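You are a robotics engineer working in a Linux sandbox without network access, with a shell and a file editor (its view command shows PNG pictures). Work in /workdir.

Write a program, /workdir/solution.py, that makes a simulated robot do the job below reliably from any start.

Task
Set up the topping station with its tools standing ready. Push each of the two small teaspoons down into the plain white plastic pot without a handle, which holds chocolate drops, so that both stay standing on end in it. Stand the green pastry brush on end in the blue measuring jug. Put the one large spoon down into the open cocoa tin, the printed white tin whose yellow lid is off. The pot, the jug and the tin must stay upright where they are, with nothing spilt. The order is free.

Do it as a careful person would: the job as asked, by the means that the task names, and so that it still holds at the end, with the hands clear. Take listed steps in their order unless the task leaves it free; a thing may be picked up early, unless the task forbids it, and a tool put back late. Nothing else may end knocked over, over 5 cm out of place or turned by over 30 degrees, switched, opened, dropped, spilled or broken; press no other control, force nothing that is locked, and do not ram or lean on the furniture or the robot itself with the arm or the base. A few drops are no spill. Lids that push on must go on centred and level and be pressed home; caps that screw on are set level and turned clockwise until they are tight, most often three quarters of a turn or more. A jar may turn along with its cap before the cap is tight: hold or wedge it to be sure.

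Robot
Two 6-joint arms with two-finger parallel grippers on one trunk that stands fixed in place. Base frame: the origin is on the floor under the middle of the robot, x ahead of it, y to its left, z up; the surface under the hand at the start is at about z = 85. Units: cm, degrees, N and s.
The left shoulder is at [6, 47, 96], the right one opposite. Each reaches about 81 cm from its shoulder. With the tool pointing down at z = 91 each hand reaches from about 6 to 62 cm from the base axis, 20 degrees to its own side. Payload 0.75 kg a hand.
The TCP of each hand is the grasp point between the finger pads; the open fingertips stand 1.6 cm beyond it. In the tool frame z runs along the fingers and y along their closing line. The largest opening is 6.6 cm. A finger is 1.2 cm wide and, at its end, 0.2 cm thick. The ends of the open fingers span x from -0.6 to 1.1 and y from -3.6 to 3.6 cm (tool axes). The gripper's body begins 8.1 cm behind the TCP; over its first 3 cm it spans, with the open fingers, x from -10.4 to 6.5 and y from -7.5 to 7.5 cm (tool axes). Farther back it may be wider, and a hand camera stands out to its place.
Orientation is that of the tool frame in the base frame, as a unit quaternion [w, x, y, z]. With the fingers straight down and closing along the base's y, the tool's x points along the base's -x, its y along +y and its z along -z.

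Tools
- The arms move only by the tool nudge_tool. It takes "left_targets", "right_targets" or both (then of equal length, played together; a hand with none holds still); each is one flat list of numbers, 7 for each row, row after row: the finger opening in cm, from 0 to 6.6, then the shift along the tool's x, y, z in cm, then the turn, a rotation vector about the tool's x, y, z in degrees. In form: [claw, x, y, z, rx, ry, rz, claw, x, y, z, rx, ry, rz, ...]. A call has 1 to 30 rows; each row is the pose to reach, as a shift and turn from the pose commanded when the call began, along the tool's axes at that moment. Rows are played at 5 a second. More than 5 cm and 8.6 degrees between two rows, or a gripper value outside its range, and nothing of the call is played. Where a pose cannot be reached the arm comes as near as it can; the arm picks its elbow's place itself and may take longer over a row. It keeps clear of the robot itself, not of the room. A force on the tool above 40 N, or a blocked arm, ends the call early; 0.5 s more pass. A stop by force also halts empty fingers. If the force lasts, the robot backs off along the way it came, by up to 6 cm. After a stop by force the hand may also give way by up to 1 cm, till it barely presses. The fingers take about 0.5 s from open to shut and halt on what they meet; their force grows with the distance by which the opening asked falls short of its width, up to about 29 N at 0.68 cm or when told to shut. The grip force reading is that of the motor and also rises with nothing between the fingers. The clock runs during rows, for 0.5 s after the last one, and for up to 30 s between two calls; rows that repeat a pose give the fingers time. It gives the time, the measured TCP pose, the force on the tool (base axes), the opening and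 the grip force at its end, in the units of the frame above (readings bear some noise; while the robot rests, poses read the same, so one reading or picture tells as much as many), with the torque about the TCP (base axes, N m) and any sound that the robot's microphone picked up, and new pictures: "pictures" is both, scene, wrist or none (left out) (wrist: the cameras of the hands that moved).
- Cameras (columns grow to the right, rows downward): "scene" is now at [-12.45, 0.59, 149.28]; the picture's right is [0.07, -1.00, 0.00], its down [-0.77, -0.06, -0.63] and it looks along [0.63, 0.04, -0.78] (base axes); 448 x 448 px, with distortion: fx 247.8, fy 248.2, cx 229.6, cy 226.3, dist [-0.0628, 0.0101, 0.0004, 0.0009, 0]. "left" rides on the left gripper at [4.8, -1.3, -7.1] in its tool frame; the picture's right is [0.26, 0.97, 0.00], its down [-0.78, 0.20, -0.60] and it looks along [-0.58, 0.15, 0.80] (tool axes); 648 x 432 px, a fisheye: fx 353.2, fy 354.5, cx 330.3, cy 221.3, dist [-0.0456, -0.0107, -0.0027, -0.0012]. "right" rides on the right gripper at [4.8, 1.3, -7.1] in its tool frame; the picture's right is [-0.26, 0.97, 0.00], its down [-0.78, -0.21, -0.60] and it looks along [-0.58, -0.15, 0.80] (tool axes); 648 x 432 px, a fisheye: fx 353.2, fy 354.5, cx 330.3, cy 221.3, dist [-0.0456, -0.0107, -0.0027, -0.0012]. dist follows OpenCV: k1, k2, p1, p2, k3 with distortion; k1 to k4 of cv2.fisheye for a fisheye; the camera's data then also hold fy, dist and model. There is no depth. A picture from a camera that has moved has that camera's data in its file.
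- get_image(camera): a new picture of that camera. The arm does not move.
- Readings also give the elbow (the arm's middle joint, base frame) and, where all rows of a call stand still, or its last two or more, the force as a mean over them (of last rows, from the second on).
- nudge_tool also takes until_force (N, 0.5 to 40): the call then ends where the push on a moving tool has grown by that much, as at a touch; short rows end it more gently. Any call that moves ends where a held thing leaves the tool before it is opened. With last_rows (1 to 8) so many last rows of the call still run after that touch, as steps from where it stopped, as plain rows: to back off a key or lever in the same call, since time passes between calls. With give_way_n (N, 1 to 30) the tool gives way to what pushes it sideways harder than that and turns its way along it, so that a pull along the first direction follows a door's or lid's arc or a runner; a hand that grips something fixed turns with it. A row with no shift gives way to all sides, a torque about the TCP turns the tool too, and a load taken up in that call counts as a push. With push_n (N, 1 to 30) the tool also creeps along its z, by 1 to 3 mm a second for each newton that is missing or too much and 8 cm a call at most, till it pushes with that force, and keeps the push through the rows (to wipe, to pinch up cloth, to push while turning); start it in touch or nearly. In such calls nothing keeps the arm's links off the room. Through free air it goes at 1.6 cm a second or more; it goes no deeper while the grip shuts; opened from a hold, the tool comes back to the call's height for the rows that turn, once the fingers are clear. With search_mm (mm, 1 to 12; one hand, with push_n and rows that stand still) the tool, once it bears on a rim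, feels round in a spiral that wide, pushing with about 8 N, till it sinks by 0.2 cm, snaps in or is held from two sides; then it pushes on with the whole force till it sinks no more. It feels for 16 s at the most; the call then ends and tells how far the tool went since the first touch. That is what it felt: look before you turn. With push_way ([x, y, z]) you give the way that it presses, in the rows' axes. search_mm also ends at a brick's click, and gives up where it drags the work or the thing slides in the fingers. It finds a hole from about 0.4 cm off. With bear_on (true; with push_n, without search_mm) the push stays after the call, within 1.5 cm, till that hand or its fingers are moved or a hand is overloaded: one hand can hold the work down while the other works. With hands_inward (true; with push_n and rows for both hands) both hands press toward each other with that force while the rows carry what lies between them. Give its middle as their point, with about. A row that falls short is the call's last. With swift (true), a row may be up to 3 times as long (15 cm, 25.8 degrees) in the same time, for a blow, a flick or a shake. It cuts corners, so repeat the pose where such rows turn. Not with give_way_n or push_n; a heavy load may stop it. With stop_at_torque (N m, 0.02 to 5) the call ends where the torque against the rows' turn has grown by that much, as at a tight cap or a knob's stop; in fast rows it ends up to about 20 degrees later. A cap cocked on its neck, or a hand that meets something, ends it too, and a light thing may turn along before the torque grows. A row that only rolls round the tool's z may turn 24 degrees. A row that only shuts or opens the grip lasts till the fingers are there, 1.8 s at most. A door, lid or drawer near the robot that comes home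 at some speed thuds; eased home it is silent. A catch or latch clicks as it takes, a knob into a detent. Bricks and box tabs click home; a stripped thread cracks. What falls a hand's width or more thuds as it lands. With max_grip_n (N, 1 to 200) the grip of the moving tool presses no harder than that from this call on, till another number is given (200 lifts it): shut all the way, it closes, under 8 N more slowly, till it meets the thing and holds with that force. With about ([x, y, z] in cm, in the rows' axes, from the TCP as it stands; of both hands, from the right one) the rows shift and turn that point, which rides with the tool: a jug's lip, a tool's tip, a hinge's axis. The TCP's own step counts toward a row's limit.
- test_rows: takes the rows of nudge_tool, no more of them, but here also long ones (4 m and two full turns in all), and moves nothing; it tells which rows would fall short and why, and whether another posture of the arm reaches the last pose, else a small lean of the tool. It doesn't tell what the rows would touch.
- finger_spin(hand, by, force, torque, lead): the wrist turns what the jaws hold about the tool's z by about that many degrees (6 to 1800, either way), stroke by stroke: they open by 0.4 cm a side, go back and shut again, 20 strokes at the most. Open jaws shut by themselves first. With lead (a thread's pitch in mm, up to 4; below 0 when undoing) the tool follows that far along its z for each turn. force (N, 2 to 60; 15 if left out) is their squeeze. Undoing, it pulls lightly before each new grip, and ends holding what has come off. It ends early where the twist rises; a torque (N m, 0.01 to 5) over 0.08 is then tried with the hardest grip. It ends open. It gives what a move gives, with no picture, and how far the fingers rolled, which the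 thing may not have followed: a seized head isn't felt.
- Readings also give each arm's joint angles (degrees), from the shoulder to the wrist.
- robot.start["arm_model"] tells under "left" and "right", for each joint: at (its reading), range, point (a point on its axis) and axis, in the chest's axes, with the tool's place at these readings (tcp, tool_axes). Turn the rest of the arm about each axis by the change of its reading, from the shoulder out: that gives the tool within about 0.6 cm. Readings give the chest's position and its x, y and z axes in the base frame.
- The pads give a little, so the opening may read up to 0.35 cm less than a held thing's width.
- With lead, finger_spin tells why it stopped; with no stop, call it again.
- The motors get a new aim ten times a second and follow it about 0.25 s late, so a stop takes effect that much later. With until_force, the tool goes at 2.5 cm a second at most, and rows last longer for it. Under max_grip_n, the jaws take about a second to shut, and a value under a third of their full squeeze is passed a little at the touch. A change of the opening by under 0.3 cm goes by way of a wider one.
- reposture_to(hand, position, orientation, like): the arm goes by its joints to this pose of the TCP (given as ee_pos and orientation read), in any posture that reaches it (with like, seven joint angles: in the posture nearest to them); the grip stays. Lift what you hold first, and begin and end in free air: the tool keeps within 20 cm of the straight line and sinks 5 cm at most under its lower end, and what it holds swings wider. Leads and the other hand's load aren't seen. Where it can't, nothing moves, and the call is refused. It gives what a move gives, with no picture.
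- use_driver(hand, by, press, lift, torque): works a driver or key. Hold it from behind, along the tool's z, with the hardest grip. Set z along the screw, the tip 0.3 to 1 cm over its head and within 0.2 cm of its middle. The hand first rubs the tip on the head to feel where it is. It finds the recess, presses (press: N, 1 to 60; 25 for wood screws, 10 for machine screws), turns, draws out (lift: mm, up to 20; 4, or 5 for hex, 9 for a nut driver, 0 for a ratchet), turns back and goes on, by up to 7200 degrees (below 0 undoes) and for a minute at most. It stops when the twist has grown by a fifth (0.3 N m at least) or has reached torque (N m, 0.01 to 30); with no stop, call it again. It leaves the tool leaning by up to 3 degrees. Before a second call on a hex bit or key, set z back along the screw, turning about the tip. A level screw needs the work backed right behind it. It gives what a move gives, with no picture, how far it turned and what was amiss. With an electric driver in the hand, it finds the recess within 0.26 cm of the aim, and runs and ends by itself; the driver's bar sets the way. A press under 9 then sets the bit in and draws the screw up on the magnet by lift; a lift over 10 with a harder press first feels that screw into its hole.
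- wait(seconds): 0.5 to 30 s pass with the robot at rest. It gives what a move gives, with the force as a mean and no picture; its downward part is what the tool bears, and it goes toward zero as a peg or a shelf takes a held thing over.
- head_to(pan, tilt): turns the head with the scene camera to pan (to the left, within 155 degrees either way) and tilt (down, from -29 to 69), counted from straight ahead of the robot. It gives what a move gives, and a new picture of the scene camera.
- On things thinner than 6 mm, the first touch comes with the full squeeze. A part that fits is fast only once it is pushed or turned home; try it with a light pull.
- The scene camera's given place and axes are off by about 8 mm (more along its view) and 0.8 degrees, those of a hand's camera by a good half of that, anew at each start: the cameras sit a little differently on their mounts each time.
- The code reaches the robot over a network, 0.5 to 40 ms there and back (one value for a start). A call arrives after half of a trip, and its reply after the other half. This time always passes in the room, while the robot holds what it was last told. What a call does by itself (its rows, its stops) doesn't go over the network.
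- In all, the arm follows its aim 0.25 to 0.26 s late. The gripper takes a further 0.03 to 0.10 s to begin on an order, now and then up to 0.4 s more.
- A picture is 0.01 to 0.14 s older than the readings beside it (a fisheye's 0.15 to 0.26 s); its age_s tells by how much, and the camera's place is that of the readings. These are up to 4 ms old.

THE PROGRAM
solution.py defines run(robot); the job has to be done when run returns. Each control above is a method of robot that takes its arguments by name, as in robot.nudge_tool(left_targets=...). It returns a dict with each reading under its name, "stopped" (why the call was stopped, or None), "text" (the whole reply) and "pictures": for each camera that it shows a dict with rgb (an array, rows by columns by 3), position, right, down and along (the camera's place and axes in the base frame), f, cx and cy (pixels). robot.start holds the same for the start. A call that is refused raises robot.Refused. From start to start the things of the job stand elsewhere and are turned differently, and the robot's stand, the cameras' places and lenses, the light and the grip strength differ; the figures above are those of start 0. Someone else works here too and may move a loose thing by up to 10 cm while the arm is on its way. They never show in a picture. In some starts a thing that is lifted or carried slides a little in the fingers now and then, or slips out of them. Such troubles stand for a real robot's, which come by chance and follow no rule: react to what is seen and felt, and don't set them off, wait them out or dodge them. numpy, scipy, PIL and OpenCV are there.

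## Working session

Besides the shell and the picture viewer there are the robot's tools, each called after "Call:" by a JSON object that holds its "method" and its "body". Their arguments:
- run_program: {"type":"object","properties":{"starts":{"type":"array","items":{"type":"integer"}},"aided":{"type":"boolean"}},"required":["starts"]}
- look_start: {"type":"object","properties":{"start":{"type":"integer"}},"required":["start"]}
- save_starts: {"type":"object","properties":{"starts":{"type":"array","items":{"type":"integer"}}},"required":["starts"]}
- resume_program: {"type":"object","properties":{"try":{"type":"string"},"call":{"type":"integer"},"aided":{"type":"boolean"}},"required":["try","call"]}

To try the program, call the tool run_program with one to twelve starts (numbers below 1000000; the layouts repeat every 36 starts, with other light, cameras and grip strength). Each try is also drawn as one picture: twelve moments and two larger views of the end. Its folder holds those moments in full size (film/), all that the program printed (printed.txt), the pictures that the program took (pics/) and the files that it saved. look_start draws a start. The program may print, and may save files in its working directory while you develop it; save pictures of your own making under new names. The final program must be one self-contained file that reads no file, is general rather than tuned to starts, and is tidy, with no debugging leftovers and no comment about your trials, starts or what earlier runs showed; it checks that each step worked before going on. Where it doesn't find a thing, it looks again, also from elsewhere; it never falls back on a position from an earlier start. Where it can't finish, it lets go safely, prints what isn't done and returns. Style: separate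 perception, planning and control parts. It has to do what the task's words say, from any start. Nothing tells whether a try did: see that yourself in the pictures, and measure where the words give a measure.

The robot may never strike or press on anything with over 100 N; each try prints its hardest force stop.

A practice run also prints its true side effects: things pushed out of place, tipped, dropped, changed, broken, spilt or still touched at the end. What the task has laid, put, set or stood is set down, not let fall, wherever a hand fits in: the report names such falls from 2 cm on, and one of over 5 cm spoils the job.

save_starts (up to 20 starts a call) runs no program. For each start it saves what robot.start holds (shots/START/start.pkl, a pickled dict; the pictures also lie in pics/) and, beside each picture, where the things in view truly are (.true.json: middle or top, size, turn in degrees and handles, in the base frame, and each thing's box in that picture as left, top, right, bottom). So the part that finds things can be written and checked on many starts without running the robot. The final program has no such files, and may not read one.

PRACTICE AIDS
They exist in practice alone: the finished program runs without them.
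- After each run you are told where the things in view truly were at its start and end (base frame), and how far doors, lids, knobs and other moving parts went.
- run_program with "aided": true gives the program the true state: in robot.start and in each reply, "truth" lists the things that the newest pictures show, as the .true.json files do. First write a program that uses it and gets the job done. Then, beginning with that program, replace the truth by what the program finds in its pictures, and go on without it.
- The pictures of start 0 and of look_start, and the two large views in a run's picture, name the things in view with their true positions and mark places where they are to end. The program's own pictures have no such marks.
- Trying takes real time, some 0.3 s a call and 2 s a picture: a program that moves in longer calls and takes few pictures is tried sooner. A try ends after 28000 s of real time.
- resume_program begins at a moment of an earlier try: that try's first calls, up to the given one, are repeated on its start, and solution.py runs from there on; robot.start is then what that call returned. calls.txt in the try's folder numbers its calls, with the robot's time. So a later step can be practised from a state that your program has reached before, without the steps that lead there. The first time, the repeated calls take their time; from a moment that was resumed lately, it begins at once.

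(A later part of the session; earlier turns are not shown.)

```bash
cd /workdir; cat src/40_job.py
```

```text
# ======================================================================================
# Control: the two arms at the table
# ======================================================================================

PARKED = np.array([0, -45, 105, 0, 110, 0.0])
HEAD_TILT = 44
WHOLE_TABLE = table_area((15, 70), (-62, 62), 0.5)


class Station:
    """The robot at the table: moves the arms past the things and keeps track of these."""

    def __init__(self, robot):
        self.link = Link(robot)
        self.arms = {hand: Arm(self.link, hand) for hand in HANDS}
        self.table = Table()
        self.scene = None       # the scene camera's view with both arms parked

    def other(self, arm):
        return next(other for other in self.arms.values() if other is not arm)

    def room(self, arm):
        return Room(self.table.columns(), self.other(arm).balls())

    def setting(self):
        rooms = {hand: Room(self.table.columns(), body_balls(self.other(arm).kinematics, PARKED, FINGER_BALLS))
                 for hand, arm in self.arms.items()}
        return Setting({hand: arm.kinematics for hand, arm in self.arms.items()}, rooms, self.scene.pose.p)

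    def travel(self, arm, goal):
        """Takes an arm to joint angles, around whatever is in the way."""
        path = plan_path(arm.kinematics, self.room(arm), arm.carried(), arm.q, goal)
        if path is None:
            raise Trouble(f"the {arm.hand} arm finds no free way")
        arm.follow(path, 2.5 if arm.load else 3.5)

    def travel_to(self, arm, pose):
        q, ease = arm.kinematics.solve(pose)
        if ease < -0.1:
            raise Trouble(f"the {arm.hand} hand does not reach there")
        self.travel(arm, q)

    def park(self, arm):
        if np.abs(arm.q - PARKED).max() > 8:
            self.travel(arm, PARKED)
        if arm.claw < FULL_OPENING and not arm.load:
            arm.grip(FULL_OPENING)

    def park_both(self):
        first, second = sorted(self.arms.values(), key=lambda arm: -arm.tool.p[2])
        try:
            self.park(first)
        finally:
            self.park(second)
        self.park(first)

    def scene_view(self):
        """A picture of the scene camera with the arms masked."""
        view = View(self.link.picture("scene"), 2)
        view.pose = view.pose.shifted(self.table.shift)
        for arm in self.arms.values():
            view.hide_balls(*body_balls(arm.kinematics, arm.q, finger_balls(arm.opening)), 1.5)
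        return view

    def view_of(self, arm, points, distances, elevations, liking, room=None):
        """Takes a hand's camera to where it sees the points, and gives its view."""
        q = plan_view(arm.kinematics, room or self.room(arm), arm.sight, points, distances, elevations, liking)
        if q is None:
            raise Trouble(f"the {arm.hand} hand finds no place to look from")
        self.travel(arm, q)
        view = arm.view()
        view.hide_balls(*self.other(arm).balls(), 1.0)
        return view

    def survey(self):
        """Parks the arms and finds the vessels and the lying utensils with the scene camera."""
        self.park_both()
        self.scene = self.scene_view()
        for arm in self.arms.values():
            self.scene.hide_balls(*arm.balls(), 1.5)
        if self.table.edge is None:
            self.table.edge = find_front_edge(self.scene)
        self.table.note_vessels(self.scene)
        self.table.note_clutter(self.scene)
        self.table.lying = self.table.utensils_in(self.scene, UTENSILS, WHOLE_TABLE)

    def other_views(self):
        """Views from elsewhere: with the head turned, then with the hands over the table."""
        for pan in (25, -25, 0):
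            self.link.call("head_to", pan=pan, tilt=HEAD_TILT)
            view = self.scene_view()
            view.hide(self.table.edge_strip(3.5), 0)    # a turned head errs differently, and the edge shifts with it
            yield view
        for x, y in itertools.product((36, 58), (10, -12, 32, -36)):
            arm = self.arms["left" if y > 0 else "right"]
            self.park(self.other(arm))
            yield self.view_of(arm, area_around((x, y), 9, 9), (34, 42), (45, 60, 75), lambda q, eyes: 0)

    def search(self, kind):
        """Looks from elsewhere until a utensil of that kind and its vessel are found."""
        for view in self.other_views():
            if kind.vessel not in self.table.vessels:
                self.table.note_vessels(view)
            for one in self.table.utensils_in(view, [kind], WHOLE_TABLE):
                if not any(overlap(one, known) and known.kind is one.kind for known in self.table.lying):
                    self.table.lying.append(one)
            if any(one.score > LIKELY for one in self.table.waiting(kind)):
                break
        self.link.call("head_to", pan=0, tilt=HEAD_TILT)
        self.park_both()


# ======================================================================================
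# Control: taking utensils up and laying them down
# ======================================================================================

def same_place(one, other):
    return norm(one.middle - other.middle) < 5 and abs(wrapped(one.yaw - other.yaw)) < 10


def inspect(station, arm, utensil, grasp):
    """The nearest utensil of its kind that a hand's camera surely finds around the place of a lying one, or None."""
    over = arm.kinematics.solve(utensil.pose @ approach(utensil.kind, grasp, HOVER))[0]
    earlier = []

    def liking(q, eyes):
        return norm((q - over) * [2, 1, 1, 0.7, 1, 0.5]) / 25 + repetition(utensil.middle, eyes, earlier)

    def sure(one):
        return one.score > 0.35 or same_place(one, utensil) and min(one.score, utensil.score) > LIKELY

    for _ in range(2):
        view = station.view_of(arm, utensil.spine(), (27, 33), (55, 70, 85), liking)
        found = station.table.utensils_in(view, [utensil.kind], area_around(utensil.middle, 16, 0.4))
        found = [one for one in found if one.kind is utensil.kind and sure(one)]
        if found:
            return min(found, key=lambda one: norm(one.middle - utensil.middle))
        earlier.append(view.pose.p)
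    return None


def find_handle(arm, utensil, hold, reach):
    """Where a lying utensil is, by a look from close above it."""
    lengthwise = reach * (end_in_view(utensil.pose.inverse() @ arm.tool) > -1.2)
    seen = refit_close(arm.view(), utensil, hold, reach, lengthwise)
    if seen.score < 0.18:
        raise Trouble(f"the {utensil.kind.name} is no longer under the hand")
    return seen


def straddle(station, arm, utensil, grasp):
    """Sets the fingertips on the table on both sides of a handle. Gives the utensil as it is found there."""
    kind, hold = utensil.kind, hold_of(grasp)
    station.travel_to(arm, utensil.pose @ approach(kind, grasp, HOVER))
    utensil = find_handle(arm, utensil, hold, 3.6)
    arm.slide_to(utensil.pose @ approach(kind, grasp, LOW))
    arm.grip(kind.opening)
    utensil = find_handle(arm, utensil, hold, 2.0)
    room = kind.opening / 2 - kind.half_width(hold) - 0.55
    for height, patience in ((1.6, 1), (1.2, 1), (1.2, 2)):
        arm.slide_to((utensil.pose @ grasp).shifted(UP * height))
        if not arm.press(-UP, 4.5, keep=0.2 - 0.45 * kind.thickness):
            raise Trouble("the fingers do not find the table")
        touched = utensil.shifted(UP * np.clip(arm.fingertip_height() - utensil.pose.p[2], -2, 0.8))
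        utensil = find_handle(arm, touched, hold, 1.6)
        miss = (utensil.pose.inverse() @ arm.tool).p - grasp.p
        if abs(miss[0]) < 0.18 * hold * patience and abs(miss[1]) < min(room, 0.7) and miss[2] < 0.2:
            return utensil
        arm.rise(1.4)
    raise Trouble(f"the fingers do not get around the {kind.name}")


def take(station, arm, utensil, grasp):
    """Takes a lying utensil up. Tells where its middle was found."""
    utensil = straddle(station, arm, utensil, grasp)
    along = (utensil.pose.inverse() @ arm.tool).p[0] - grasp.p[0]
    arm.grip(0, max_grip_n=utensil.kind.squeeze)
    if arm.opening > utensil.kind.opening - 1.8:    # the fingertips bind on the table
        arm.unload()
        arm.grip(0)
    arm.grasp = grasp.shifted([along, 0, 0])
    arm.note_load(Utensil(utensil.kind, arm.grasp.inverse()))
    for height in (2, LIFT - 2):
        arm.check_load()
        arm.rise(height)
    arm.check_load()
    arm.note_load(arm.load_guesses()[0])
    return utensil.middle


def lay(station, arm, pose, hang=0.0):
    """Lays the held utensil on the table. It may hang lower by 'hang' cm than it did when it was taken."""
    tool = (pose @ arm.grasp).shifted(UP * hang)
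    station.travel_to(arm, tool.shifted(UP * HOVER))
    arm.slide_to(tool.shifted(UP * 2.0))
    arm.press(-UP, 4.5 + hang, lag=0.45 + hang / 25, step=0.3 + hang / 25)
    arm.let_go()
    arm.rise(LIFT)


def put_back(station, arm):
    """Lays the held utensil on the nearest bare place, as flat as the way it lies in the fingers allows."""
    kind, hold, way = arm.load.kind, hold_of(arm.grasp), arm.load.pose.R[:, 0]
    arm.grasp = grasp_pose(kind, hold, np.copysign(1, way[0]), min(90 - angle_between(way, (0, 0, 1)), 36))
    poses = station.table.bare_poses(kind)
    costs = lying_costs(arm.kinematics, station.room(arm), kind, arm.grasp, poses) + norm(poses.p - arm.tool.p) / 30
    if not np.isfinite(costs).any():
        raise Trouble(f"there is no place to lay the {kind.name}")
    lay(station, arm, poses[np.argmin(costs)], kind.length - hold - 3)


# ======================================================================================
# Control: standing a utensil in its vessel
# ======================================================================================

class Insertion:
    """One hand stands its utensil in the vessel.

    The other hand's camera watches it from the side, and the scene camera gives its distance from that.
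    """

    def __init__(self, station, arm):
        self.station, self.arm, self.watcher = station, arm, station.other(arm)
        self.kind = arm.load.kind
        self.vessel = None
        self.error = np.zeros(3)    # where the cameras see the hand, less where it is read
        self.bottom = None          # the tool's pose with the utensil on the vessel's floor
        self.entry = None           # and with its tip over the mouth
        self.before = None          # the watching hand's view before the utensil came
        self.sureness = 0.0         # how well the vessel showed in it
        self.eyes = []              # the places from which it has watched
        self.shown = []             # the poses in which the utensil was held before the cameras

    def carry_out(self):
        waiting = self.arm.q
        self.vessel, self.entry, self.shown = self.station.table.vessels[self.kind.vessel], None, []
        self.aim()
        for _ in range(3):
            self.set_watch()
            if self.show() and self.put_in():
                self.leave()
                return
            self.station.travel(self.arm, waiting)
        self.arm.load = self.arm.load.swung(30)
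        raise Trouble("it is not seen in the hand")

    def room(self):
        return Room(self.station.table.columns(-self.error), self.watcher.balls())

    def aim(self):
        """Plans the way into the vessel for the utensil as it is now believed to be held."""
        arm, vessel = self.arm, self.vessel.shifted(-self.error)
        pose = plan_stand(self.station.setting(), arm.hand, self.room(), arm.load, vessel, self.entry)
        if pose is None:
            raise Trouble(f"the {self.kind.name} cannot be stood up as it is held")
        self.bottom = pose @ arm.load.pose.inverse()
        self.entry = self.bottom.shifted(entry_shift(vessel, self.bottom.point(arm.load.tip)))

    def set_watch(self):
        """Brings the other hand's camera to where it sees the vessel and, from the side, the coming utensil."""
        arm, station, entry = self.arm, self.station, self.entry
        coming = Utensil(self.kind, entry @ arm.load.pose)
        arrived = arm.kinematics.solve(entry)[0]
        stages = [arm.balls()] + [body_balls(arm.kinematics, q, finger_balls(1.0))
                                  for q in ((arm.q + arrived) / 2, arrived)]
        room = Room(station.table.columns(), tuple(map(np.concatenate, zip(*stages))), self.vessel)

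        def liking(q, eyes):
            crossing = 90 - np.abs(90 - angle_between(coming.tip - eyes, coming.tip - station.scene.pose.p))
            sideways = unit((coming.tip - eyes) * [1, 1, 0]) @ entry.R[:, 1]
            again = repetition(coming.tip, eyes, self.eyes)
            return 2 * strain((crossing - 15) / 50) + 2.5 * (1 - sideways ** 2) + again

        points = np.concatenate([vessel_body(self.vessel)[1::4], [self.vessel.foot] * 3, coming.spine()[2:]])
        self.before = station.view_of(self.watcher, points, (36, 43, 51, 60), (12, 24, 36, 48), liking, room)
        self.before.hide_balls(*arm.balls(), 1.0)
        self.eyes.append(self.before.pose.p)
        self.sureness = align_view(self.before, self.vessel, 7)
        if self.sureness < 0.33:
            raise Moved(f"the {self.vessel.kind.name} is not seen from the side")

    def watch(self):
        view = self.watcher.view()
        view.pose = self.before.pose
        return steady(view, self.before, self.vessel.mouth)

    def overlook(self):
        return steady(self.station.scene_view(), self.station.scene, self.vessel.mouth)

    def measure(self):
        """Measures how the utensil lies in the fingers and where these truly are, and aims anew.

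        Tells how many cameras saw it: none, the watching one, or both.
        """
        arm, station = self.arm, self.station
        arm.check_load()
        close, scene = self.watch(), self.overlook()
        if station.table.any_vessel_moved(scene) or vessel_sureness(close, self.vessel) < 0.55 * self.sureness:
            raise Moved("a vessel was moved")
        hand = arm.tool.shifted(self.error)
        for swing in (0, 55):
            guesses = [Utensil(self.kind, hand @ load.swung(swing).pose) for load in arm.load_guesses()]
            sides = [fit_side(close, self.before, guess, hand.R[:, 1]) for guess in guesses]
            fits = [(side, fit_distance(scene, station.scene, side, close.pose.p))
                    for side in sides if side.score >= SURE_HELD]
            if fits:
                break
        else:
            return 0
        seen, ranged = max(fits, key=lambda fit: fit[0].score + fit[1].score)
        cameras, seen = (2, ranged) if ranged.score >= SURE_HELD else (1, seen)
        self.error = self.error + seen.at(self.kind.hold) - guesses[0].at(self.kind.hold)
        arm.note_load(Utensil(self.kind, arm.tool.shifted(self.error).inverse() @ seen.pose))
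        self.aim()
        return cameras

    def show(self):
        """Holds the utensil near the vessel so that both cameras see it. Tells whether they did."""
        arm, scene = self.arm, self.station.scene.copy()
        scene.hide_balls(*self.watcher.balls(), 1.5)
        for _ in range(3):
            self.shown.append(plan_showing(arm.kinematics, self.room(), arm.load, self.entry,
                                           (scene, self.before), self.shown))
            self.station.travel_to(arm, self.shown[-1])
            if self.measure() == 2:
                return True
        return False

    def put_in(self):
        """Brings the tip over the mouth, then down. Tells whether the utensil is in; if not, it was lost from view."""
        arm = self.arm
        try:
            for _ in range(5):
                miss = norm(arm.tool.point(arm.load.tip) - self.entry.point(arm.load.tip))
                swing = norm(rotvec_of(arm.tool.R.T @ self.entry.R))
                arm.slide_to(self.entry)
                if miss < 1.2 and swing < 8:
                    self.lower()
                    return True
                if not self.measure():
                    return False
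            raise Trouble(f"the {self.kind.name} does not get over the {self.vessel.kind.name}")
        except Trouble:
            if arm.holds_something():
                raise
            return True     # it left the fingers over the mouth or inside, and may well stand there

    def lower(self):
        """Takes the utensil in and pushes it down to the vessel's floor. If it sticks, takes it out again."""
        arm = self.arm
        if not arm.press(-UP, OVER_RIM + 2, lag=1.2, step=1.0):
            for aside in (0, 0.5, -0.5):    # a tip that stops on top of a drop tries again beside it
                arm.slide_to(self.bottom.shifted(UP * 2.6 + aside * self.bottom.R[:, 1]), step=0.8)
                arm.press(-UP, 7.0, lag=self.kind.push, step=0.38 * self.kind.push)
                height = arm.tool.p[2] - self.bottom.p[2]
                if height < 1 or height > 2.4 or self.vessel.kind is not POT:
                    break
            if height < 2:
                arm.unload()
                return
        arm.slide_to(self.entry, step=0.8)
        raise Trouble("it does not go in")

    def leave(self):
        """Lets go, lifts the hand away and notes how well either camera then sees the utensil standing."""
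        arm, station, table = self.arm, self.station, self.station.table
        placed = Utensil(self.kind, arm.tool.shifted(self.error) @ arm.load.pose)
        arm.let_go()
        noted = placed.shifted(-self.vessel.foot)
        table.vessels[self.vessel.kind].holds += (noted,)
        arm.rise(LIFT)
        close = self.watch()
        close.hide_balls(*arm.balls(), 1.0)
        noted.score = fit_standing(close, self.before, self.vessel, placed).score
        if noted in table.unconfirmed(self.kind):
            station.park_both()
            noted.score = 0.6 * fit_standing(self.overlook(), station.scene, self.vessel, placed).score
        table.correct(table.shift - self.error, 4)


# ======================================================================================
# The job
# ======================================================================================

class Job:
    """Works through the utensils one at a time, and looks at the table anew before each and after any trouble."""
    ROUNDS = 30
    MOST_SETBACKS = 12

    def __init__(self, robot):
        self.station = Station(robot)
        self.table = self.station.table
        self.failed = {kind: [] for kind in UTENSILS}       # the plans that did not work
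        self.setbacks = dict.fromkeys(UTENSILS, 0)

    def carry_out(self):
        station, table = self.station, self.table
        station.link.call("head_to", pan=0, tilt=HEAD_TILT)
        kind = UTENSILS[0]
        for _ in range(self.ROUNDS):
            try:
                self.clear_hands()
                station.survey()
                hopeful = [kind for kind in UTENSILS
                           if (table.missing(kind) or table.waiting(kind)) and self.setbacks[kind] < self.MOST_SETBACKS]
                if not hopeful:
                    break
                kind = min(hopeful, key=self.urgency)
                self.advance(kind)
            except Trouble as trouble:
                print(f"{kind.name}: {trouble}")
                self.setbacks[kind] += 1
        self.finish()

    def urgency(self, kind):
        """What keeps failing waits for the others; what would get harder to reach goes first."""
        return self.setbacks[kind] // 2, not any(map(self.table.hemmed_in, self.table.waiting(kind)))

    def plan(self, utensil, ready=HANDS):
        """A plan unlike those that failed, rather for a hand that is ready."""
        table, kind = self.table, utensil.kind

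        def dislike(plan):
            return 1.5 * (plan.hand not in ready) + sum(3 * plan.likeness(other) for other in self.failed[kind])

        plan = plan_pick(self.station.setting(), utensil, table.vessels[kind.vessel], table.bare_poses(kind), dislike)
        if plan is None:
            table.futile.append(utensil)
            raise Trouble("no hand gets at it")
        return plan

    def choose(self, kind):
        """The utensil of that kind to take next. It is struck from the table's list."""
        table = self.table
        if not table.waiting(kind):
            self.station.search(kind)
        if not table.waiting(kind):
            table.futile = []
            self.setbacks[kind] += 2
            raise Trouble("it or its vessel is not found")
        utensil = max(table.waiting(kind), key=table.hemmed_in)
        table.lying = [one for one in table.lying if not overlap(one, utensil)]
        return utensil

    def pick(self, utensil):
        """Looks at a utensil with the hand that is to take it, and takes it. Gives the plan that was followed."""
        station, table = self.station, self.table
        listed = utensil.middle - table.shift

        def learn(middle, weight):
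            if norm(middle - table.shift - listed) < 4.5:
                table.correct(middle - listed, weight)

        plan = self.plan(utensil)
        for _ in range(4):
            arm = station.arms[plan.hand]
            station.park(station.other(arm))
            seen = inspect(station, arm, utensil, plan.grasp)
            still = seen and same_place(seen, utensil)
            if still:
                learn(seen.middle, 1)
                table.note_lying(seen.kind)
            else:
                table.futile.append(utensil)
            if not seen:
                raise Trouble("it is not where it seemed to be")
            utensil, plan = seen, self.plan(seen, [arm.hand])
            if still and plan.hand == arm.hand:
                self.failed[utensil.kind].append(plan)
                learn(take(station, arm, utensil, plan.grasp), 3)
                return plan
        raise Trouble("it does not lie still")

    def advance(self, kind):
        """Gets one utensil into its vessel, or to a place from where that can be done."""
        station = self.station
        plan = self.pick(self.choose(kind))
        arm = station.arms[plan.hand]
        if plan.relay:
            lay(station, arm, plan.relay)
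            self.failed[kind] = []
            return
        insertion = Insertion(station, arm)
        for _ in range(4):
            try:
                insertion.carry_out()
                self.failed[kind] = []
                return
            except Moved:
                arm.rise(4)
                station.survey()
        raise Trouble("the vessels do not stand still")

    def clear_hands(self):
        """Lifts the hands away from the things, and lays down what they hold."""
        for arm in sorted(self.station.arms.values(), key=lambda arm: arm.load is not None):
            if arm.holds_something():
                arm.rise(max(TABLE + 19 - arm.tool.point(arm.load.tip)[2], 1))
                put_back(self.station, arm)
            elif arm.claw == 0:
                arm.let_go()
            if arm.tool.p[2] < TABLE + 17:
                arm.rise(TABLE + 19 - arm.tool.p[2])
            self.station.park(arm)

    def finish(self):
        for _ in range(3):
            try:
                self.clear_hands()
                break
            except Trouble as trouble:
                print(f"clearing the hands: {trouble}")
        table = self.table
        notes = [f"Not done: a {kind.name} is not in the {kind.vessel.name}."
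                 for kind in UTENSILS for _ in range(table.missing(kind))]
        notes += [f"Not confirmed: a {kind.name} was let go in the {kind.vessel.name}, but not seen standing."
                  for kind in UTENSILS for _ in table.unconfirmed(kind)]
        print("\n".join(notes) or "The topping station is set up.")


def run(robot):
    Job(robot).carry_out()
```

```bash
cd /workdir; cat src/14_table.py; cat src/20_arm.py
```

```text
# ======================================================================================
# Perception: what is on the table
# ======================================================================================

def table_area(xs, ys, step):
    return grid(np.arange(*xs, step), np.arange(*ys, step), (TABLE,))


def area_around(point, reach, step):
    return grid(point[0] + steps(reach, step), point[1] + steps(reach, step), (TABLE,))


def find_front_edge(view):
    """A frame on the table's front edge, with x towards the table's middle."""
    line = vector(0, np.linspace(-45, 45, 46), 0)

    def frames(rows):
        return Pose(vector(rows[:, 0], 0, TABLE), turn_z(rows[:, 1]))

    def score(rows):
        edge = frames(rows)
        support = view.support(view.edges.wider(1), edge.points(line), edge.R[:, None, :, 1])[0]
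        grey, busy = ([view.mean_at(image, edge.points(line + (x, 0, 0))) for x in (1.8, -1.8)]
                      for image in (view.grey, view.edges.any))
        return support + np.clip(grey[0] - grey[1], -0.5, 0.5) - busy[0]

    tries = grid(np.arange(12, 38, 0.3), steps(20, 0.5))
    return frames(tries[[np.argmax(scores_of(score, tries))]])[0]


class Table:
    """The things as the scene camera shows them, shifted by what the hands have found of its error."""
    SURE_VESSEL = 0.25
    SURE_STANDING = 0.19

    def __init__(self):
        self.vessels = {}
        self.lying = []
        self.futile = []                    # lying utensils that were gone for in vain
        self.clutter = np.zeros((0, 3))     # places where the table does not look bare
        self.edge = None
        self.shift = np.zeros(3)
        self.weight = 0.5

    def correct(self, shift, weight):
        """Weighs in one more finding of the shift."""
        self.weight += weight
        change = (shift - self.shift) * [1, 1, 0] * weight / self.weight
        self.shift = self.shift + change
        self.edge = self.edge.shifted(change)
        self.clutter = self.clutter + change
        self.vessels = {kind: one.shifted(change) for kind, one in self.vessels.items()}
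        self.lying = [one.shifted(change) for one in self.lying]

    def inside(self, points):
        """How far points lie behind the table's front edge."""
        return self.edge.inverse().point(points)[..., 0]

    def edge_strip(self, depth):
        """Points around the table's front edge, up to that depth behind it."""
        return self.edge.points(grid((depth, -12), np.linspace(-85, 85, 9), (0,)))

    def columns(self, shift=0.0):
        """Cylinders that cover the vessels and what stands in them."""
        columns = [cover(vessel.shifted(shift)) for vessel in self.vessels.values()
                   for cover in (vessel_columns, leaning_columns)]
        return np.concatenate([np.zeros((0, 5)), *columns])

    def seek_vessel(self, view, kind, area):
        for other in self.vessels.values():
            if other.kind is not kind:
                area = area[norm(area - other.foot) > kind.foot_radius + other.kind.foot_radius]
        return find_vessel(view, kind, area[self.inside(area) > 3], 1.0)

    def follow_vessel(self, view, known):
        """Where the view shows a known vessel; the known one itself if the view does not tell."""
        found = find_vessel(view, known.kind, area_around(known.foot, 1, 1.0), 1.0)
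        if found.score < 0.8 * known.score:
            found = self.seek_vessel(view, known.kind, area_around(known.foot, 13, 1.0))
        shown = view.free[view.pixels(vessel_body(known))].mean()
        sure = shown > 0.6 and found.score > max(self.SURE_VESSEL, 0.7 * known.score)
        return replace(found, holds=known.holds) if sure else known

    def note_vessels(self, view):
        """Adds the vessels that the view shows, and follows the known ones."""
        for kind in VESSELS:
            if kind in self.vessels:
                self.vessels[kind] = self.follow_vessel(view, self.vessels[kind])
            else:
                found = self.seek_vessel(view, kind, table_area((30, 86), (-64, 56), 1.0))
                if found.score > self.SURE_VESSEL:
                    self.vessels[kind] = found

    def note_clutter(self, view):
        area = table_area((18, 62), (-42, 42), 1.0)
        self.clutter = area[cv2.GaussianBlur(view.edges.any, (0, 0), 4)[view.pixels(area)] > 0.2]

    def any_vessel_moved(self, view):
        return any(norm(self.follow_vessel(view, known).foot - known.foot) > 3 for known in self.vessels.values())

    def utensils_in(self, view, kinds, area):
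        """The utensils of these kinds, or that look alike, with their heads in the area; the surest first."""
        view = view.copy()
        margin = 2.5 if view.fisheye else 0.6
        for vessel in self.vessels.values():
            view.hide(vessel_body(vessel), margin * view.scale_at(vessel.mouth))
        if not view.fisheye:
            view.hide(self.edge_strip(0.7), 0)
            for vessel in self.vessels.values():
                view.hide(vessel_crown(vessel), 0)
        area = area[self.inside(area) > -margin]
        loose = [kind for kind in UTENSILS if self.missing(kind) or self.unconfirmed(kind)]
        alike = ([kind for kind in loose if kind is not BRUSH], [kind for kind in loose if kind is BRUSH])
        found = [one for group in alike if set(group) & set(kinds) for one in find_utensils(view, group, area)]
        return sorted((one for one in found if self.inside(one.middle) > -margin), key=lambda one: -one.score)

    def placed(self, kind):
        return self.vessels[kind.vessel].holds if kind.vessel in self.vessels else ()

    def missing(self, kind):
        return kind.count - len(self.placed(kind))

    def unconfirmed(self, kind):
        """The utensils that were let go in their vessel but not seen standing."""
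        return [one for one in self.placed(kind) if one.score < self.SURE_STANDING]

    def candidates(self, kind):
        """The lying utensils of a kind, the likeliest first. Each vain attempt makes one less likely."""
        rated = [replace(one, score=one.score * 0.6 ** sum(overlap(one, vain) for vain in self.futile
                                                           if vain.kind is kind))
                 for one in self.lying if one.kind is kind]
        return sorted((one for one in rated if one.score > FAINTEST), key=lambda one: -one.score)

    def waiting(self, kind):
        """The likeliest lying utensils of a kind: as many as are missing, or a stray one if any is unconfirmed."""
        found = self.candidates(kind) if kind.vessel in self.vessels else []
        if self.missing(kind):
            return found[:self.missing(kind)]
        return [one for one in found[:1] if one.score > 0.3 and self.unconfirmed(kind)]

    def note_lying(self, kind):
        """One of that kind surely lies on the table. If all count as placed, the least sure one has fallen out."""
        if not self.missing(kind):
            vessel = self.vessels[kind.vessel]
            vessel.holds = tuple(sorted(vessel.holds, key=lambda one: one.score)[1:])

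    def hemmed_in(self, utensil):
        """Whether its handle lies so near an empty vessel that a long utensil in that would be in the way."""
        return any(norm((utensil.spine()[:8] - vessel.foot)[:, :2]).min() < kind.rim_radius + 6.5
                   for kind, vessel in self.vessels.items()
                   if kind not in (POT, utensil.kind.vessel) and not vessel.holds)

    def bare_poses(self, kind):
        """Poses in which a utensil could lie clear of everything else."""
        rows = grid(np.arange(30, 50, 4), np.arange(-30, 31, 5), np.arange(0, 360, 20), (TABLE,))
        poses = flat_poses(rows, kind.length / 2)
        spines = poses.points(kind.spine(np.linspace(0, kind.length, 6)))
        bare = (column_gaps(self.columns(), spines).min(1) > 5) & (self.inside(spines).min(1) > 5)
        for things, gap in [(other.spine(), 4.5) for other in self.lying] + [(self.clutter, 2.0)]:
            bare &= cKDTree(things[:, :2]).query(spines[..., :2])[0].min(1) > gap
        return poses[bare]


# ======================================================================================
# Planning: the arm, its body and the room
# ======================================================================================

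class Kinematics:
    """A six-joint arm with a spherical wrist. Angles count as on the right arm, the wrist bent down."""
    JOINTS = [0, 1, 3, 4, 5, 6]

    def __init__(self, model, chest):
        points, axes = np.array(model["point"]), np.array(model["axis"])
        upper, fore, hand = points[3] - points[1], points[5] - points[3], model["tcp"] - points[5]
        self.shoulder = points[1] + chest
        self.lengths = norm(np.array([upper, fore, hand]))
        self.crook = float(np.degrees(np.arctan2(np.cross(UP, upper) @ axes[1], upper[2])) - model["at"][1])
        self.signs = np.sign([axes[0, 2], 1, 1, axes[4] @ fore, 1, axes[6] @ hand])
        self.limits = np.array(model["range"])[self.JOINTS].T

    def angles(self, reading):
        return np.array(reading)[self.JOINTS] * self.signs

    def links(self, q):
        """The elbow, the wrist and the tool's pose."""
        waist = turn_z(q[..., 0])
        elbow = self.shoulder + (waist @ turn_y(q[..., 1] + self.crook))[..., 2] * self.lengths[0]
        fore = waist @ turn_y(q[..., 1] + q[..., 2])
        wrist = elbow + fore[..., 2] * self.lengths[1]
        R = fore @ turn_z(q[..., 3]) @ turn_y(q[..., 4]) @ turn_z(q[..., 5])
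        return elbow, wrist, Pose(wrist + R[..., 2] * self.lengths[2], R)

    def tool(self, q):
        return self.links(q)[2]

    def solve(self, tool):
        """Joint angles for tool poses, and their ease: 1 far from all limits, below 0 out of reach."""
        upper, fore, hand = self.lengths
        w = tool.p - tool.R[..., 2] * hand - self.shoulder
        bend = np.arccos(np.clip((norm(w) ** 2 - upper ** 2 - fore ** 2) / (2 * upper * fore), -1, 1))
        lean = np.arctan2(norm(w[..., :2]), w[..., 2]) - np.arctan2(fore * np.sin(bend), upper + fore * np.cos(bend))
        q1, q2, q3 = bearing(w), np.degrees(lean) - self.crook, np.degrees(bend) + self.crook
        M = transposed(turn_z(q1) @ turn_y(q2 + q3)) @ tool.R
        q = vector(q1, q2, q3, bearing(M[..., 2]), np.degrees(np.arccos(np.clip(M[..., 2, 2], -1, 1))),
                   np.degrees(np.arctan2(M[..., 2, 1], -M[..., 2, 0])))
        to_limit = np.minimum(q - self.limits[0], self.limits[1] - q).min(-1)
        ease = np.min([(upper + fore - 0.8 - norm(w)) / 4.6, (to_limit - 3) / 14, (q[..., 4] - 8) / 18,
                       (100 - np.abs(q1)) / 10, (norm(w[..., :2]) - 6) / 6], 0)
        return q, np.minimum(ease, 1)


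HAND_BALLS = np.array(
    [(x, y, -9.6, 2.0) for x in (-1.5, 1.5) for y in (-6.2, -3.0, 3.0, 6.2)]
    + [(5.3, 0, -8.3, 2.4), (-9.2, 0, -12.3, 2.9), (-5.5, 0, -13.3, 2.6),
       (0, 0, -11.5, 3.8), (0, 0, -16.0, 4.2), (0, 0, -20.0, 4.5)])
FINGER_BALLS = np.array([(0.25, 0.1, 1.1, 0.62), (0.2, 0.3, -0.2, 1.05), (0.1, 0.7, -2.1, 1.6),
                         (-1.0, 1.3, -4.2, 1.45), (1.0, 1.3, -4.2, 1.45),
                         (-1.5, 1.7, -6.1, 1.6), (1.5, 1.7, -6.1, 1.6)])


def finger_balls(opening):
    return np.concatenate([(FINGER_BALLS + [0, opening / 2, 0, 0]) * [1, side, 1, 1] for side in (-1, 1)])


def utensil_balls(kind, pose):
    along = np.linspace(0.5, kind.length - 0.8, 8)
    return np.c_[pose.points(kind.spine(along)), kind.half_width(along) + 0.4]


def body_balls(kinematics, q, carried):
    """Centres and radii of balls that cover an arm; 'carried' are further balls in the tool frame."""
    elbow, wrist, tool = kinematics.links(q)
    t = np.linspace(0, 1, 6)[1:, None]
    local = np.concatenate([carried, HAND_BALLS])
    centres = [tool.points(local[:, :3]), wrist[..., None, :] + (elbow - wrist)[..., None, :] * t,
               elbow[..., None, :] + (kinematics.shoulder - elbow)[..., None, :] * t[:3]]
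    return np.concatenate(centres, -2), np.concatenate([local[:, 3], np.full(8, 4.6)])


def vessel_columns(vessel):
    """Upright cylinders that cover a vessel, as rows of x, y, radius, bottom and top."""
    top = vessel.mouth[2]
    columns = [(*vessel.foot[:2], vessel.kind.rim_radius + 0.1, TABLE, top)]
    for way in heading(np.array(vessel.handle_bearings)):
        columns += [(*(vessel.foot + out * way)[:2], 1.4, TABLE + 4, top) for out in (-5.6, 7.0, 9.0)]
    return np.array(columns)


def leaning_columns(vessel):
    """Cylinders that cover the handles that stand out of a vessel, whichever way they lean."""
    return np.reshape([(*vessel.foot[:2], vessel.kind.rim_radius + 0.5 * (one.kind.length - vessel.kind.height),
                        vessel.mouth[2], TABLE + one.kind.length + 1) for one in vessel.holds], (-1, 5))


def column_gaps(columns, centres):
    """The distance from each point to the nearest column."""
    gaps = np.full(centres.shape[:-1], 99.0)
    for x, y, radius, bottom, top in columns:
        out = np.hypot(centres[..., 0] - x, centres[..., 1] - y) - radius
        over = np.maximum(centres[..., 2] - top, bottom - centres[..., 2])
        inside = np.minimum(np.maximum(out, over), 0)
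        gaps = np.minimum(gaps, np.hypot(np.maximum(out, 0), np.maximum(over, 0)) + inside)
    return gaps


def wall_gaps(vessel, centres):
    """The distance from each point to the wall of a vessel."""
    out = norm((centres - vessel.foot)[..., :2]) - vessel.kind.rim_radius + 0.1
    return np.hypot(out, np.maximum(centres[..., 2] - vessel.mouth[2], 0)) - 0.1


def ball_gaps(balls, centres):
    """The distance from each point to the nearest ball."""
    gaps = np.full(centres.shape[:-1], 99.0)
    for centre, radius in zip(*balls):
        gaps = np.minimum(gaps, norm(centres - centre) - radius)
    return gaps


def sight_gaps(centres, radii, eye, points):
    """How far the nearest ball lies from the line of sight to each point."""
    offsets, rays = (centres - eye)[..., None, :, :], unit(points - eye)[..., None, :]
    return (norm(np.cross(offsets, rays)) - radii).min(-1)


@dataclass
class Room:
    """What an arm must keep clear of: columns, the other arm, and low things anywhere on the table."""
    columns: np.ndarray
    other_arm: tuple
    watched: Vessel = None      # does not count as hiding itself
    LOW_THINGS = 6.0
    ARM_GAP = 3.0

    def without(self, vessel):
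        own = np.concatenate([vessel_columns(vessel), leaning_columns(vessel)])
        return Room(self.columns[norm(self.columns[:, None] - own).min(1) > 0], self.other_arm)

    def clearance(self, centres, radii, floor=TABLE + LOW_THINGS):
        gaps = np.minimum(column_gaps(self.columns, centres), centres[..., 2] - floor)
        return (np.minimum(gaps, ball_gaps(self.other_arm, centres) - self.ARM_GAP) - radii).min(-1)


def strain(ease):
    """The cost of an ease or a clearance given as a share of the comfortable one."""
    return np.where(ease > 0, 4 * (1 - np.clip(ease, 0, 1)) ** 2, np.inf)


def plan_path(kinematics, room, carried, start, goal):
    """Joint waypoints from start to goal that keep clear of the room, or None."""
    rng = np.random.default_rng(0)
    ends = np.array([start, goal])
    end_gaps = room.clearance(*body_balls(kinematics, ends, carried))
    end_balls = body_balls(kinematics, ends, carried)[0]
    t = np.linspace(0, 1, 15)[:-1, None]

    def costs(vias):
        knots = np.concatenate([np.tile(start, (len(vias), 1, 1)), vias, np.tile(goal, (len(vias), 1, 1))], 1)
        legs = np.diff(knots, axis=1)
        q = (knots[:, :-1, None] + legs[:, :, None] * t).reshape(len(vias), -1, 6)
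        centres, radii = body_balls(kinematics, q, carried)
        away = norm(centres[..., None, :, :] - end_balls).max(-1)
        wanted = np.minimum((end_gaps + 0.25 * away).min(-1) - 0.3, 4.0)
        lack = np.maximum(wanted - room.clearance(centres, radii), 0).max(-1)
        return norm(legs * [2, 2, 1.5, 0.5, 0.8, 0.4]).sum(-1) + 150 * lack, lack

    low = np.maximum(kinematics.limits[0] + 4, [-100, -70, 30, -180, 12, -180])
    high = kinematics.limits[1] - 4
    best = start + np.outer((1 / 3, 2 / 3), goal - start)
    cost, lack = (value[0] for value in costs(best[None]))
    for spread in (1.0, 1.0, 0.5, 0.5, 0.25, 1.5, 1.0, 0.5, 0.25, 0.12):
        if lack == 0:
            break
        noise = rng.normal(size=(90, 2, 6)) * [14, 16, 18, 25, 22, 30] * spread * rng.uniform(0.3, 1.2, (90, 1, 1))
        near_ends = ends + (best - ends) * rng.uniform(0, 1.2, (90, 2, 1))
        vias = np.clip(np.where(rng.random((90, 1, 1)) < 0.5, best, near_ends) + noise, low, high)
        tried, lacks = costs(vias)
        if tried.min() < cost:
            best, cost, lack = vias[tried.argmin()], tried.min(), lacks[tried.argmin()]
    return np.array([*best, goal]) if lack < 1.5 else None
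```

```bash
cd /workdir; cat src/00_head.py; cat dev/t_rake2.py; cat dev/ed.py; cat dev/chk.py; ls; ls tries 2>/dev/null | tail
```

```text
"""Sets up the topping station: teaspoons into the pot, brush into the jug, spoon into the tin.

Perception fits outline models of the things to the pictures. Planning chooses a hand, a grasp and
free paths. Control moves the soft arms and checks each step. Units are cm and degrees.
"""
import copy
import itertools
from dataclasses import dataclass, replace
from functools import cached_property, reduce

import cv2
import numpy as np
from scipy.spatial import cKDTree
from scipy.spatial.transform import Rotation

TABLE = 85.0
UP = np.array([0.0, 0.0, 1.0])
HANDS = ("left", "right")


# ======================================================================================
# Geometry
# ======================================================================================

def norm(v):
    return np.linalg.norm(v, axis=-1)


def unit(v):
    v = np.asarray(v, float)
    return v / (norm(v)[..., None] + 1e-12)


def vector(*parts):
    return np.stack(np.broadcast_arrays(*parts), -1).astype(float)


def heading(angle):
    a = np.radians(angle)
    return vector(np.cos(a), np.sin(a), 0.0)


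def bearing(v):
    return np.degrees(np.arctan2(v[..., 1], v[..., 0]))


def wrapped(angle):
    return (angle + 180.0) % 360.0 - 180.0


def angle_between(a, b):
    return np.degrees(np.arccos(np.clip(np.sum(unit(a) * unit(b), -1), -1, 1)))


def turn(rotvec):
    """Rotation matrices for rotation vectors."""
    v = np.asarray(rotvec, float)
    return Rotation.from_rotvec(v.reshape(-1, 3), degrees=True).as_matrix().reshape(v.shape + (3,))


def turn_y(angle):
    return turn(vector(0.0, angle, 0.0))


def turn_z(angle):
    return turn(vector(0.0, 0.0, angle))


def rotvec_of(matrix):
    return Rotation.from_matrix(matrix).as_rotvec(degrees=True)


def transposed(matrix):
    return np.swapaxes(matrix, -1, -2)


def rotated(matrix, v):
    return np.einsum("...ij,...j->...i", matrix, v)


def grid(*axes):
    """All combinations of the given values, one to a row."""
    return np.stack(np.meshgrid(*axes, indexing="ij"), -1).reshape(-1, len(axes)).astype(float)


def steps(half, step):
    n = int(round(half / step))
    return np.arange(-n, n + 1) * step


@dataclass(eq=False)
class Pose:
    """A place p and axes R; both may carry leading batch dimensions."""
    p: np.ndarray
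    R: np.ndarray

    def __matmul__(self, other):
        return Pose(self.p + rotated(self.R, other.p), self.R @ other.R)

    def __getitem__(self, index):
        return Pose(self.p[index], self.R[index])

    def inverse(self):
        return Pose(-rotated(transposed(self.R), self.p), transposed(self.R))

    def shifted(self, shift):
        p = self.p + shift
        return Pose(p, np.broadcast_to(self.R, p.shape + (3,)))

    def point(self, local):
        return self.p + rotated(self.R, np.asarray(local, float))

    def points(self, local):
        return self.p[..., None, :] + local @ transposed(self.R)


# ======================================================================================
# The things of the job
# ======================================================================================

@dataclass(frozen=True)
class VesselKind:
    name: str
    foot_radius: float
    rim_radius: float
    height: float
    floor: float


@dataclass(frozen=True)
class UtensilKind:
    """Its frame has the origin under the handle's end, x towards the head and z up as it lies."""
    name: str
    count: int
    profile: tuple      # rows of distance from the handle's end, half width, height; five round the end
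    thickness: float
    outlined: float     # how much of the length shows as an outline on the table
    head: float         # where the widest part is
    hold: float         # where the fingers take it for standing it up
    tilts: tuple        # how far the fingers may lean towards the head as they take it
    rolls: tuple        # how far they may lean sideways, to get it from beside a vessel
    opening: float      # how wide the fingers are as they come down around it
    squeeze: float      # the grip that keeps it from swinging without rolling it over
    vessel: VesselKind
    aside: float        # how far off the vessel's middle it is set down
    leans: tuple        # how far it may lean to that side, so that it comes to rest on the nearest rim
    topples: float      # the cost of leaning it edgeways, from where it may topple any way
    push: float         # how far the hand is sent beyond where it stops; a hard push makes a tip skid on a bare floor

    @property
    def length(self):
        return self.profile[-1][0]

    def half_width(self, along):
        return np.interp(along, *np.array(self.profile).T[[0, 1]])

    def height(self, along):
        return np.interp(along, *np.array(self.profile).T[[0, 2]])

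    def spine(self, along):
        return vector(along, 0.0, self.height(along))


SPOON_PROFILE = np.array([
    (0.0, 0.0, 0.15), (0.03, 0.16, 0.15), (0.12, 0.3, 0.15), (0.26, 0.41, 0.15), (0.45, 0.45, 0.15),
    (2.0, 0.41, 0.33), (5.0, 0.3, 0.75), (7.0, 0.22, 1.05), (8.6, 0.19, 1.25),
    (9.4, 0.25, 1.15), (9.9, 0.8, 1.05), (10.6, 1.27, 1.05), (11.5, 1.43, 1.1), (12.5, 1.25, 1.15),
    (13.4, 0.8, 1.2), (14.0, 0.2, 1.25)])
BRUSH_PROFILE = (
    (0.0, 0.0, 0.55), (0.01, 0.3, 0.55), (0.04, 0.55, 0.55), (0.15, 0.72, 0.55), (0.45, 0.8, 0.55),
    (7.3, 0.68, 0.55), (12.0, 1.75, 0.55), (21.0, 1.75, 0.55))

POT = VesselKind("pot", 4.4, 5.3, 11.0, 0.4)
TIN = VesselKind("tin", 3.75, 3.75, 12.5, 0.4)
JUG = VesselKind("jug", 5.0, 5.95, 14.4, 0.4)
VESSELS = (JUG, TIN, POT)

TEASPOON = UtensilKind("teaspoon", 2, tuple(map(tuple, SPOON_PROFILE)), thickness=0.16, outlined=14.0, head=11.6,
                       hold=3.1, tilts=(12, 20, 28, 36), rolls=(-22, -11, 11, 22), opening=3.4, squeeze=18,
                       vessel=POT, aside=2.5, leans=(9,), topples=3, push=1.3)
SPOON = UtensilKind("spoon", 1, tuple(map(tuple, SPOON_PROFILE * 1.35)), thickness=0.22, outlined=18.9, head=15.7,
                    hold=5.6, tilts=(5, 14, 23, 32), rolls=(-24, -12, 12, 24), opening=3.6, squeeze=25,
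                    vessel=TIN, aside=0.0, leans=(2, 8), topples=0, push=1.1)
BRUSH = UtensilKind("brush", 1, BRUSH_PROFILE, thickness=1.1, outlined=14.2, head=18.0,
                    hold=3.4, tilts=(-4, 5, 14, 23), rolls=(-11, 11), opening=5.4, squeeze=30,
                    vessel=JUG, aside=2.6, leans=(7.5,), topples=5, push=0.65)
UTENSILS = (TEASPOON, BRUSH, SPOON)      # the short ones first: they are least in the way of the others


@dataclass(eq=False)
class Vessel:
    kind: VesselKind
    foot: np.ndarray
    score: float = 0.0
    handle_bearings: tuple = ()     # the ways in which the jug's handle may point
    holds: tuple = ()               # the utensils that were let go in it, relative to its foot

    @property
    def mouth(self):
        return self.foot + UP * self.kind.height

    def shifted(self, shift):
        return replace(self, foot=self.foot + shift)


@dataclass(eq=False)
class Utensil:
    kind: UtensilKind
    pose: Pose
    score: float = 0.0

    @property
    def yaw(self):
        return float(bearing(self.pose.R[:, 0]))

    @property
    def middle(self):
        return self.at(self.kind.length / 2)

    @property
    def tip(self):
        return self.at(self.kind.length)

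    def at(self, along):
        return self.pose.point(self.kind.spine(along))

    def spine(self, count=12):
        return self.at(np.linspace(0, self.kind.length, count))

    def front(self):
        """Points along its head and neck."""
        return self.at(np.linspace(self.kind.head - 3, self.kind.length, 4))

    def shifted(self, shift):
        return replace(self, pose=self.pose.shifted(shift))

    def turned(self, axis, angle):
        """The same, turned about the place where it is held."""
        centre, R = self.at(self.kind.hold), turn(angle * unit(axis))
        return replace(self, pose=Pose(centre - R @ centre, R) @ self.pose)

    def rolled(self, angle):
        return self.turned(self.at(self.kind.hold + 1) - self.at(self.kind.hold - 1), angle)

    def swung(self, angle):
        """For one in a tool's frame: the same, with its head swung the way the fingers point."""
        return self.turned(np.cross(self.pose.R[:, 0], (0, 0, 1)), angle)
from t_rake import *
def rake_pose(kind,hold,yaw,side,tilt,gap):
    return Pose(vector(hold,0,0),turn_z(yaw))@grasp_pose(kind,kind.half_width(hold)+gap,side,tilt)
def one(x):
    s,nm,c,p,R=x; K,T,U,V,eye=setup(s); w=Utensil({k.name:k for k in UTENSILS}[nm],Pose(p,R)); k=w.kind; R=rooms(K,T)
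    near=min(V.values(),key=lambda v:norm((w.spine()-v.foot)[:,:2]).min()); l=w.pose.inverse().point(near.foot); o=f'{s} {nm[:3]} {near.kind.name} at {l[:2].round(1)}'
    for gap in (1.4,0.6,-0.3):
        B=min((float(lying_costs(K[h],R[h],k,rake_pose(k,hold,yaw,sd,t,gap),w.pose[None])[0].round(1)),h[0],hold,yaw,sd,t) for h in HANDS for hold in (2.5,4,5.5,7,8.5,10) for yaw in (90,-90) for sd in (1,-1) for t in (24,36,48))
        o+=f' | {B if B[0]<99 else None}'
    return o
if __name__=='__main__':
    X=[x for x in pickle.load(open('disp.pkl','rb')) if x[2]>99]
    X.append((31,'teaspoon',99,np.array([52.1,-13,85])-7*heading(88),turn_z(88)))
    with Pool(2) as p:
        for o in p.imap(one,X): print(o)
def edit(p,*pairs):
    p='/workdir/'+p; s=open(p).read()
    for a,b in pairs:
        if isinstance(a,tuple):
            i=s.index(a[0]); j=s.index(a[1],i) if a[1] else len(s); s=s[:i]+b+s[j:]
        else:
            assert a in s,(p,a); s=s.replace(a,b)
    open(p,'w').write(s)
# chk.py RUN start:x,y[:x,y...] ...   -> m.png, upright crops of the newest pictures that show each place
from tools import *
from PIL import Image
import os
def load(j):
    d=json.load(open(j)); d['rgb']=np.array(Image.open(j[:-5]+'.png').convert('RGB')); return View(d)
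def upright(v,c,half=11,size=250):
    z=unit(c-v.pose.p); r=unit(np.cross(z,UP)); d=np.cross(z,r); t=np.linspace(-half,half,size)
    uv=v.project(c+t[None,:,None]*r+t[:,None,None]*d).astype(np.float32)
    im=cv2.remap(v.rgb[...,::-1],uv[...,0],uv[...,1],cv2.INTER_CUBIC).astype(float)
    return np.ascontiguousarray((255*np.clip(im/np.percentile(im,99.5),0,1)**0.85).astype(np.uint8)),im
rows=[]; N=int(os.environ.get('N',5))
for a in sys.argv[2:]:
    s,*places=a.split(':'); J=sorted(glob.glob(f'/workdir/runs/{sys.argv[1]}_start{s}/pics/*.json'),key=lambda j:-int(j.split('/')[-1].split('_')[0]))
    J=[j for j in J if 'true' not in j]; row=[]
    for p in places:
        c=np.array([*map(float,p.split(',')),94.]); eyes=[]; n=0
        for j in J:
            d=json.load(open(j)); e=np.array(d['position']); scene='scene' in j
            if any(norm(e-x)<3 for x in eyes) or (not scene and (angle_between(c-e,np.array(d['along']))>48 or norm(c-e)>66)): continue
            v=load(j); im,raw=upright(v,c)
            if not scene and (raw[85:165,85:165].mean(-1)<32).mean()>0.4: continue
            eyes.append(e); cv2.putText(im,s+' '+j.split('/')[-1][:-5],(3,14),0,0.45,(0,255,255),1); row.append(im); n+=1
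            if n>=N//len(places): break
    rows.append(np.hstack(row+[np.zeros((250,250,3),np.uint8)]*(N-len(row))))
cv2.imwrite('/workdir/dev/m.png',np.vstack(rows))
dev
pics
runs
shots
solution.py
src
start0
```

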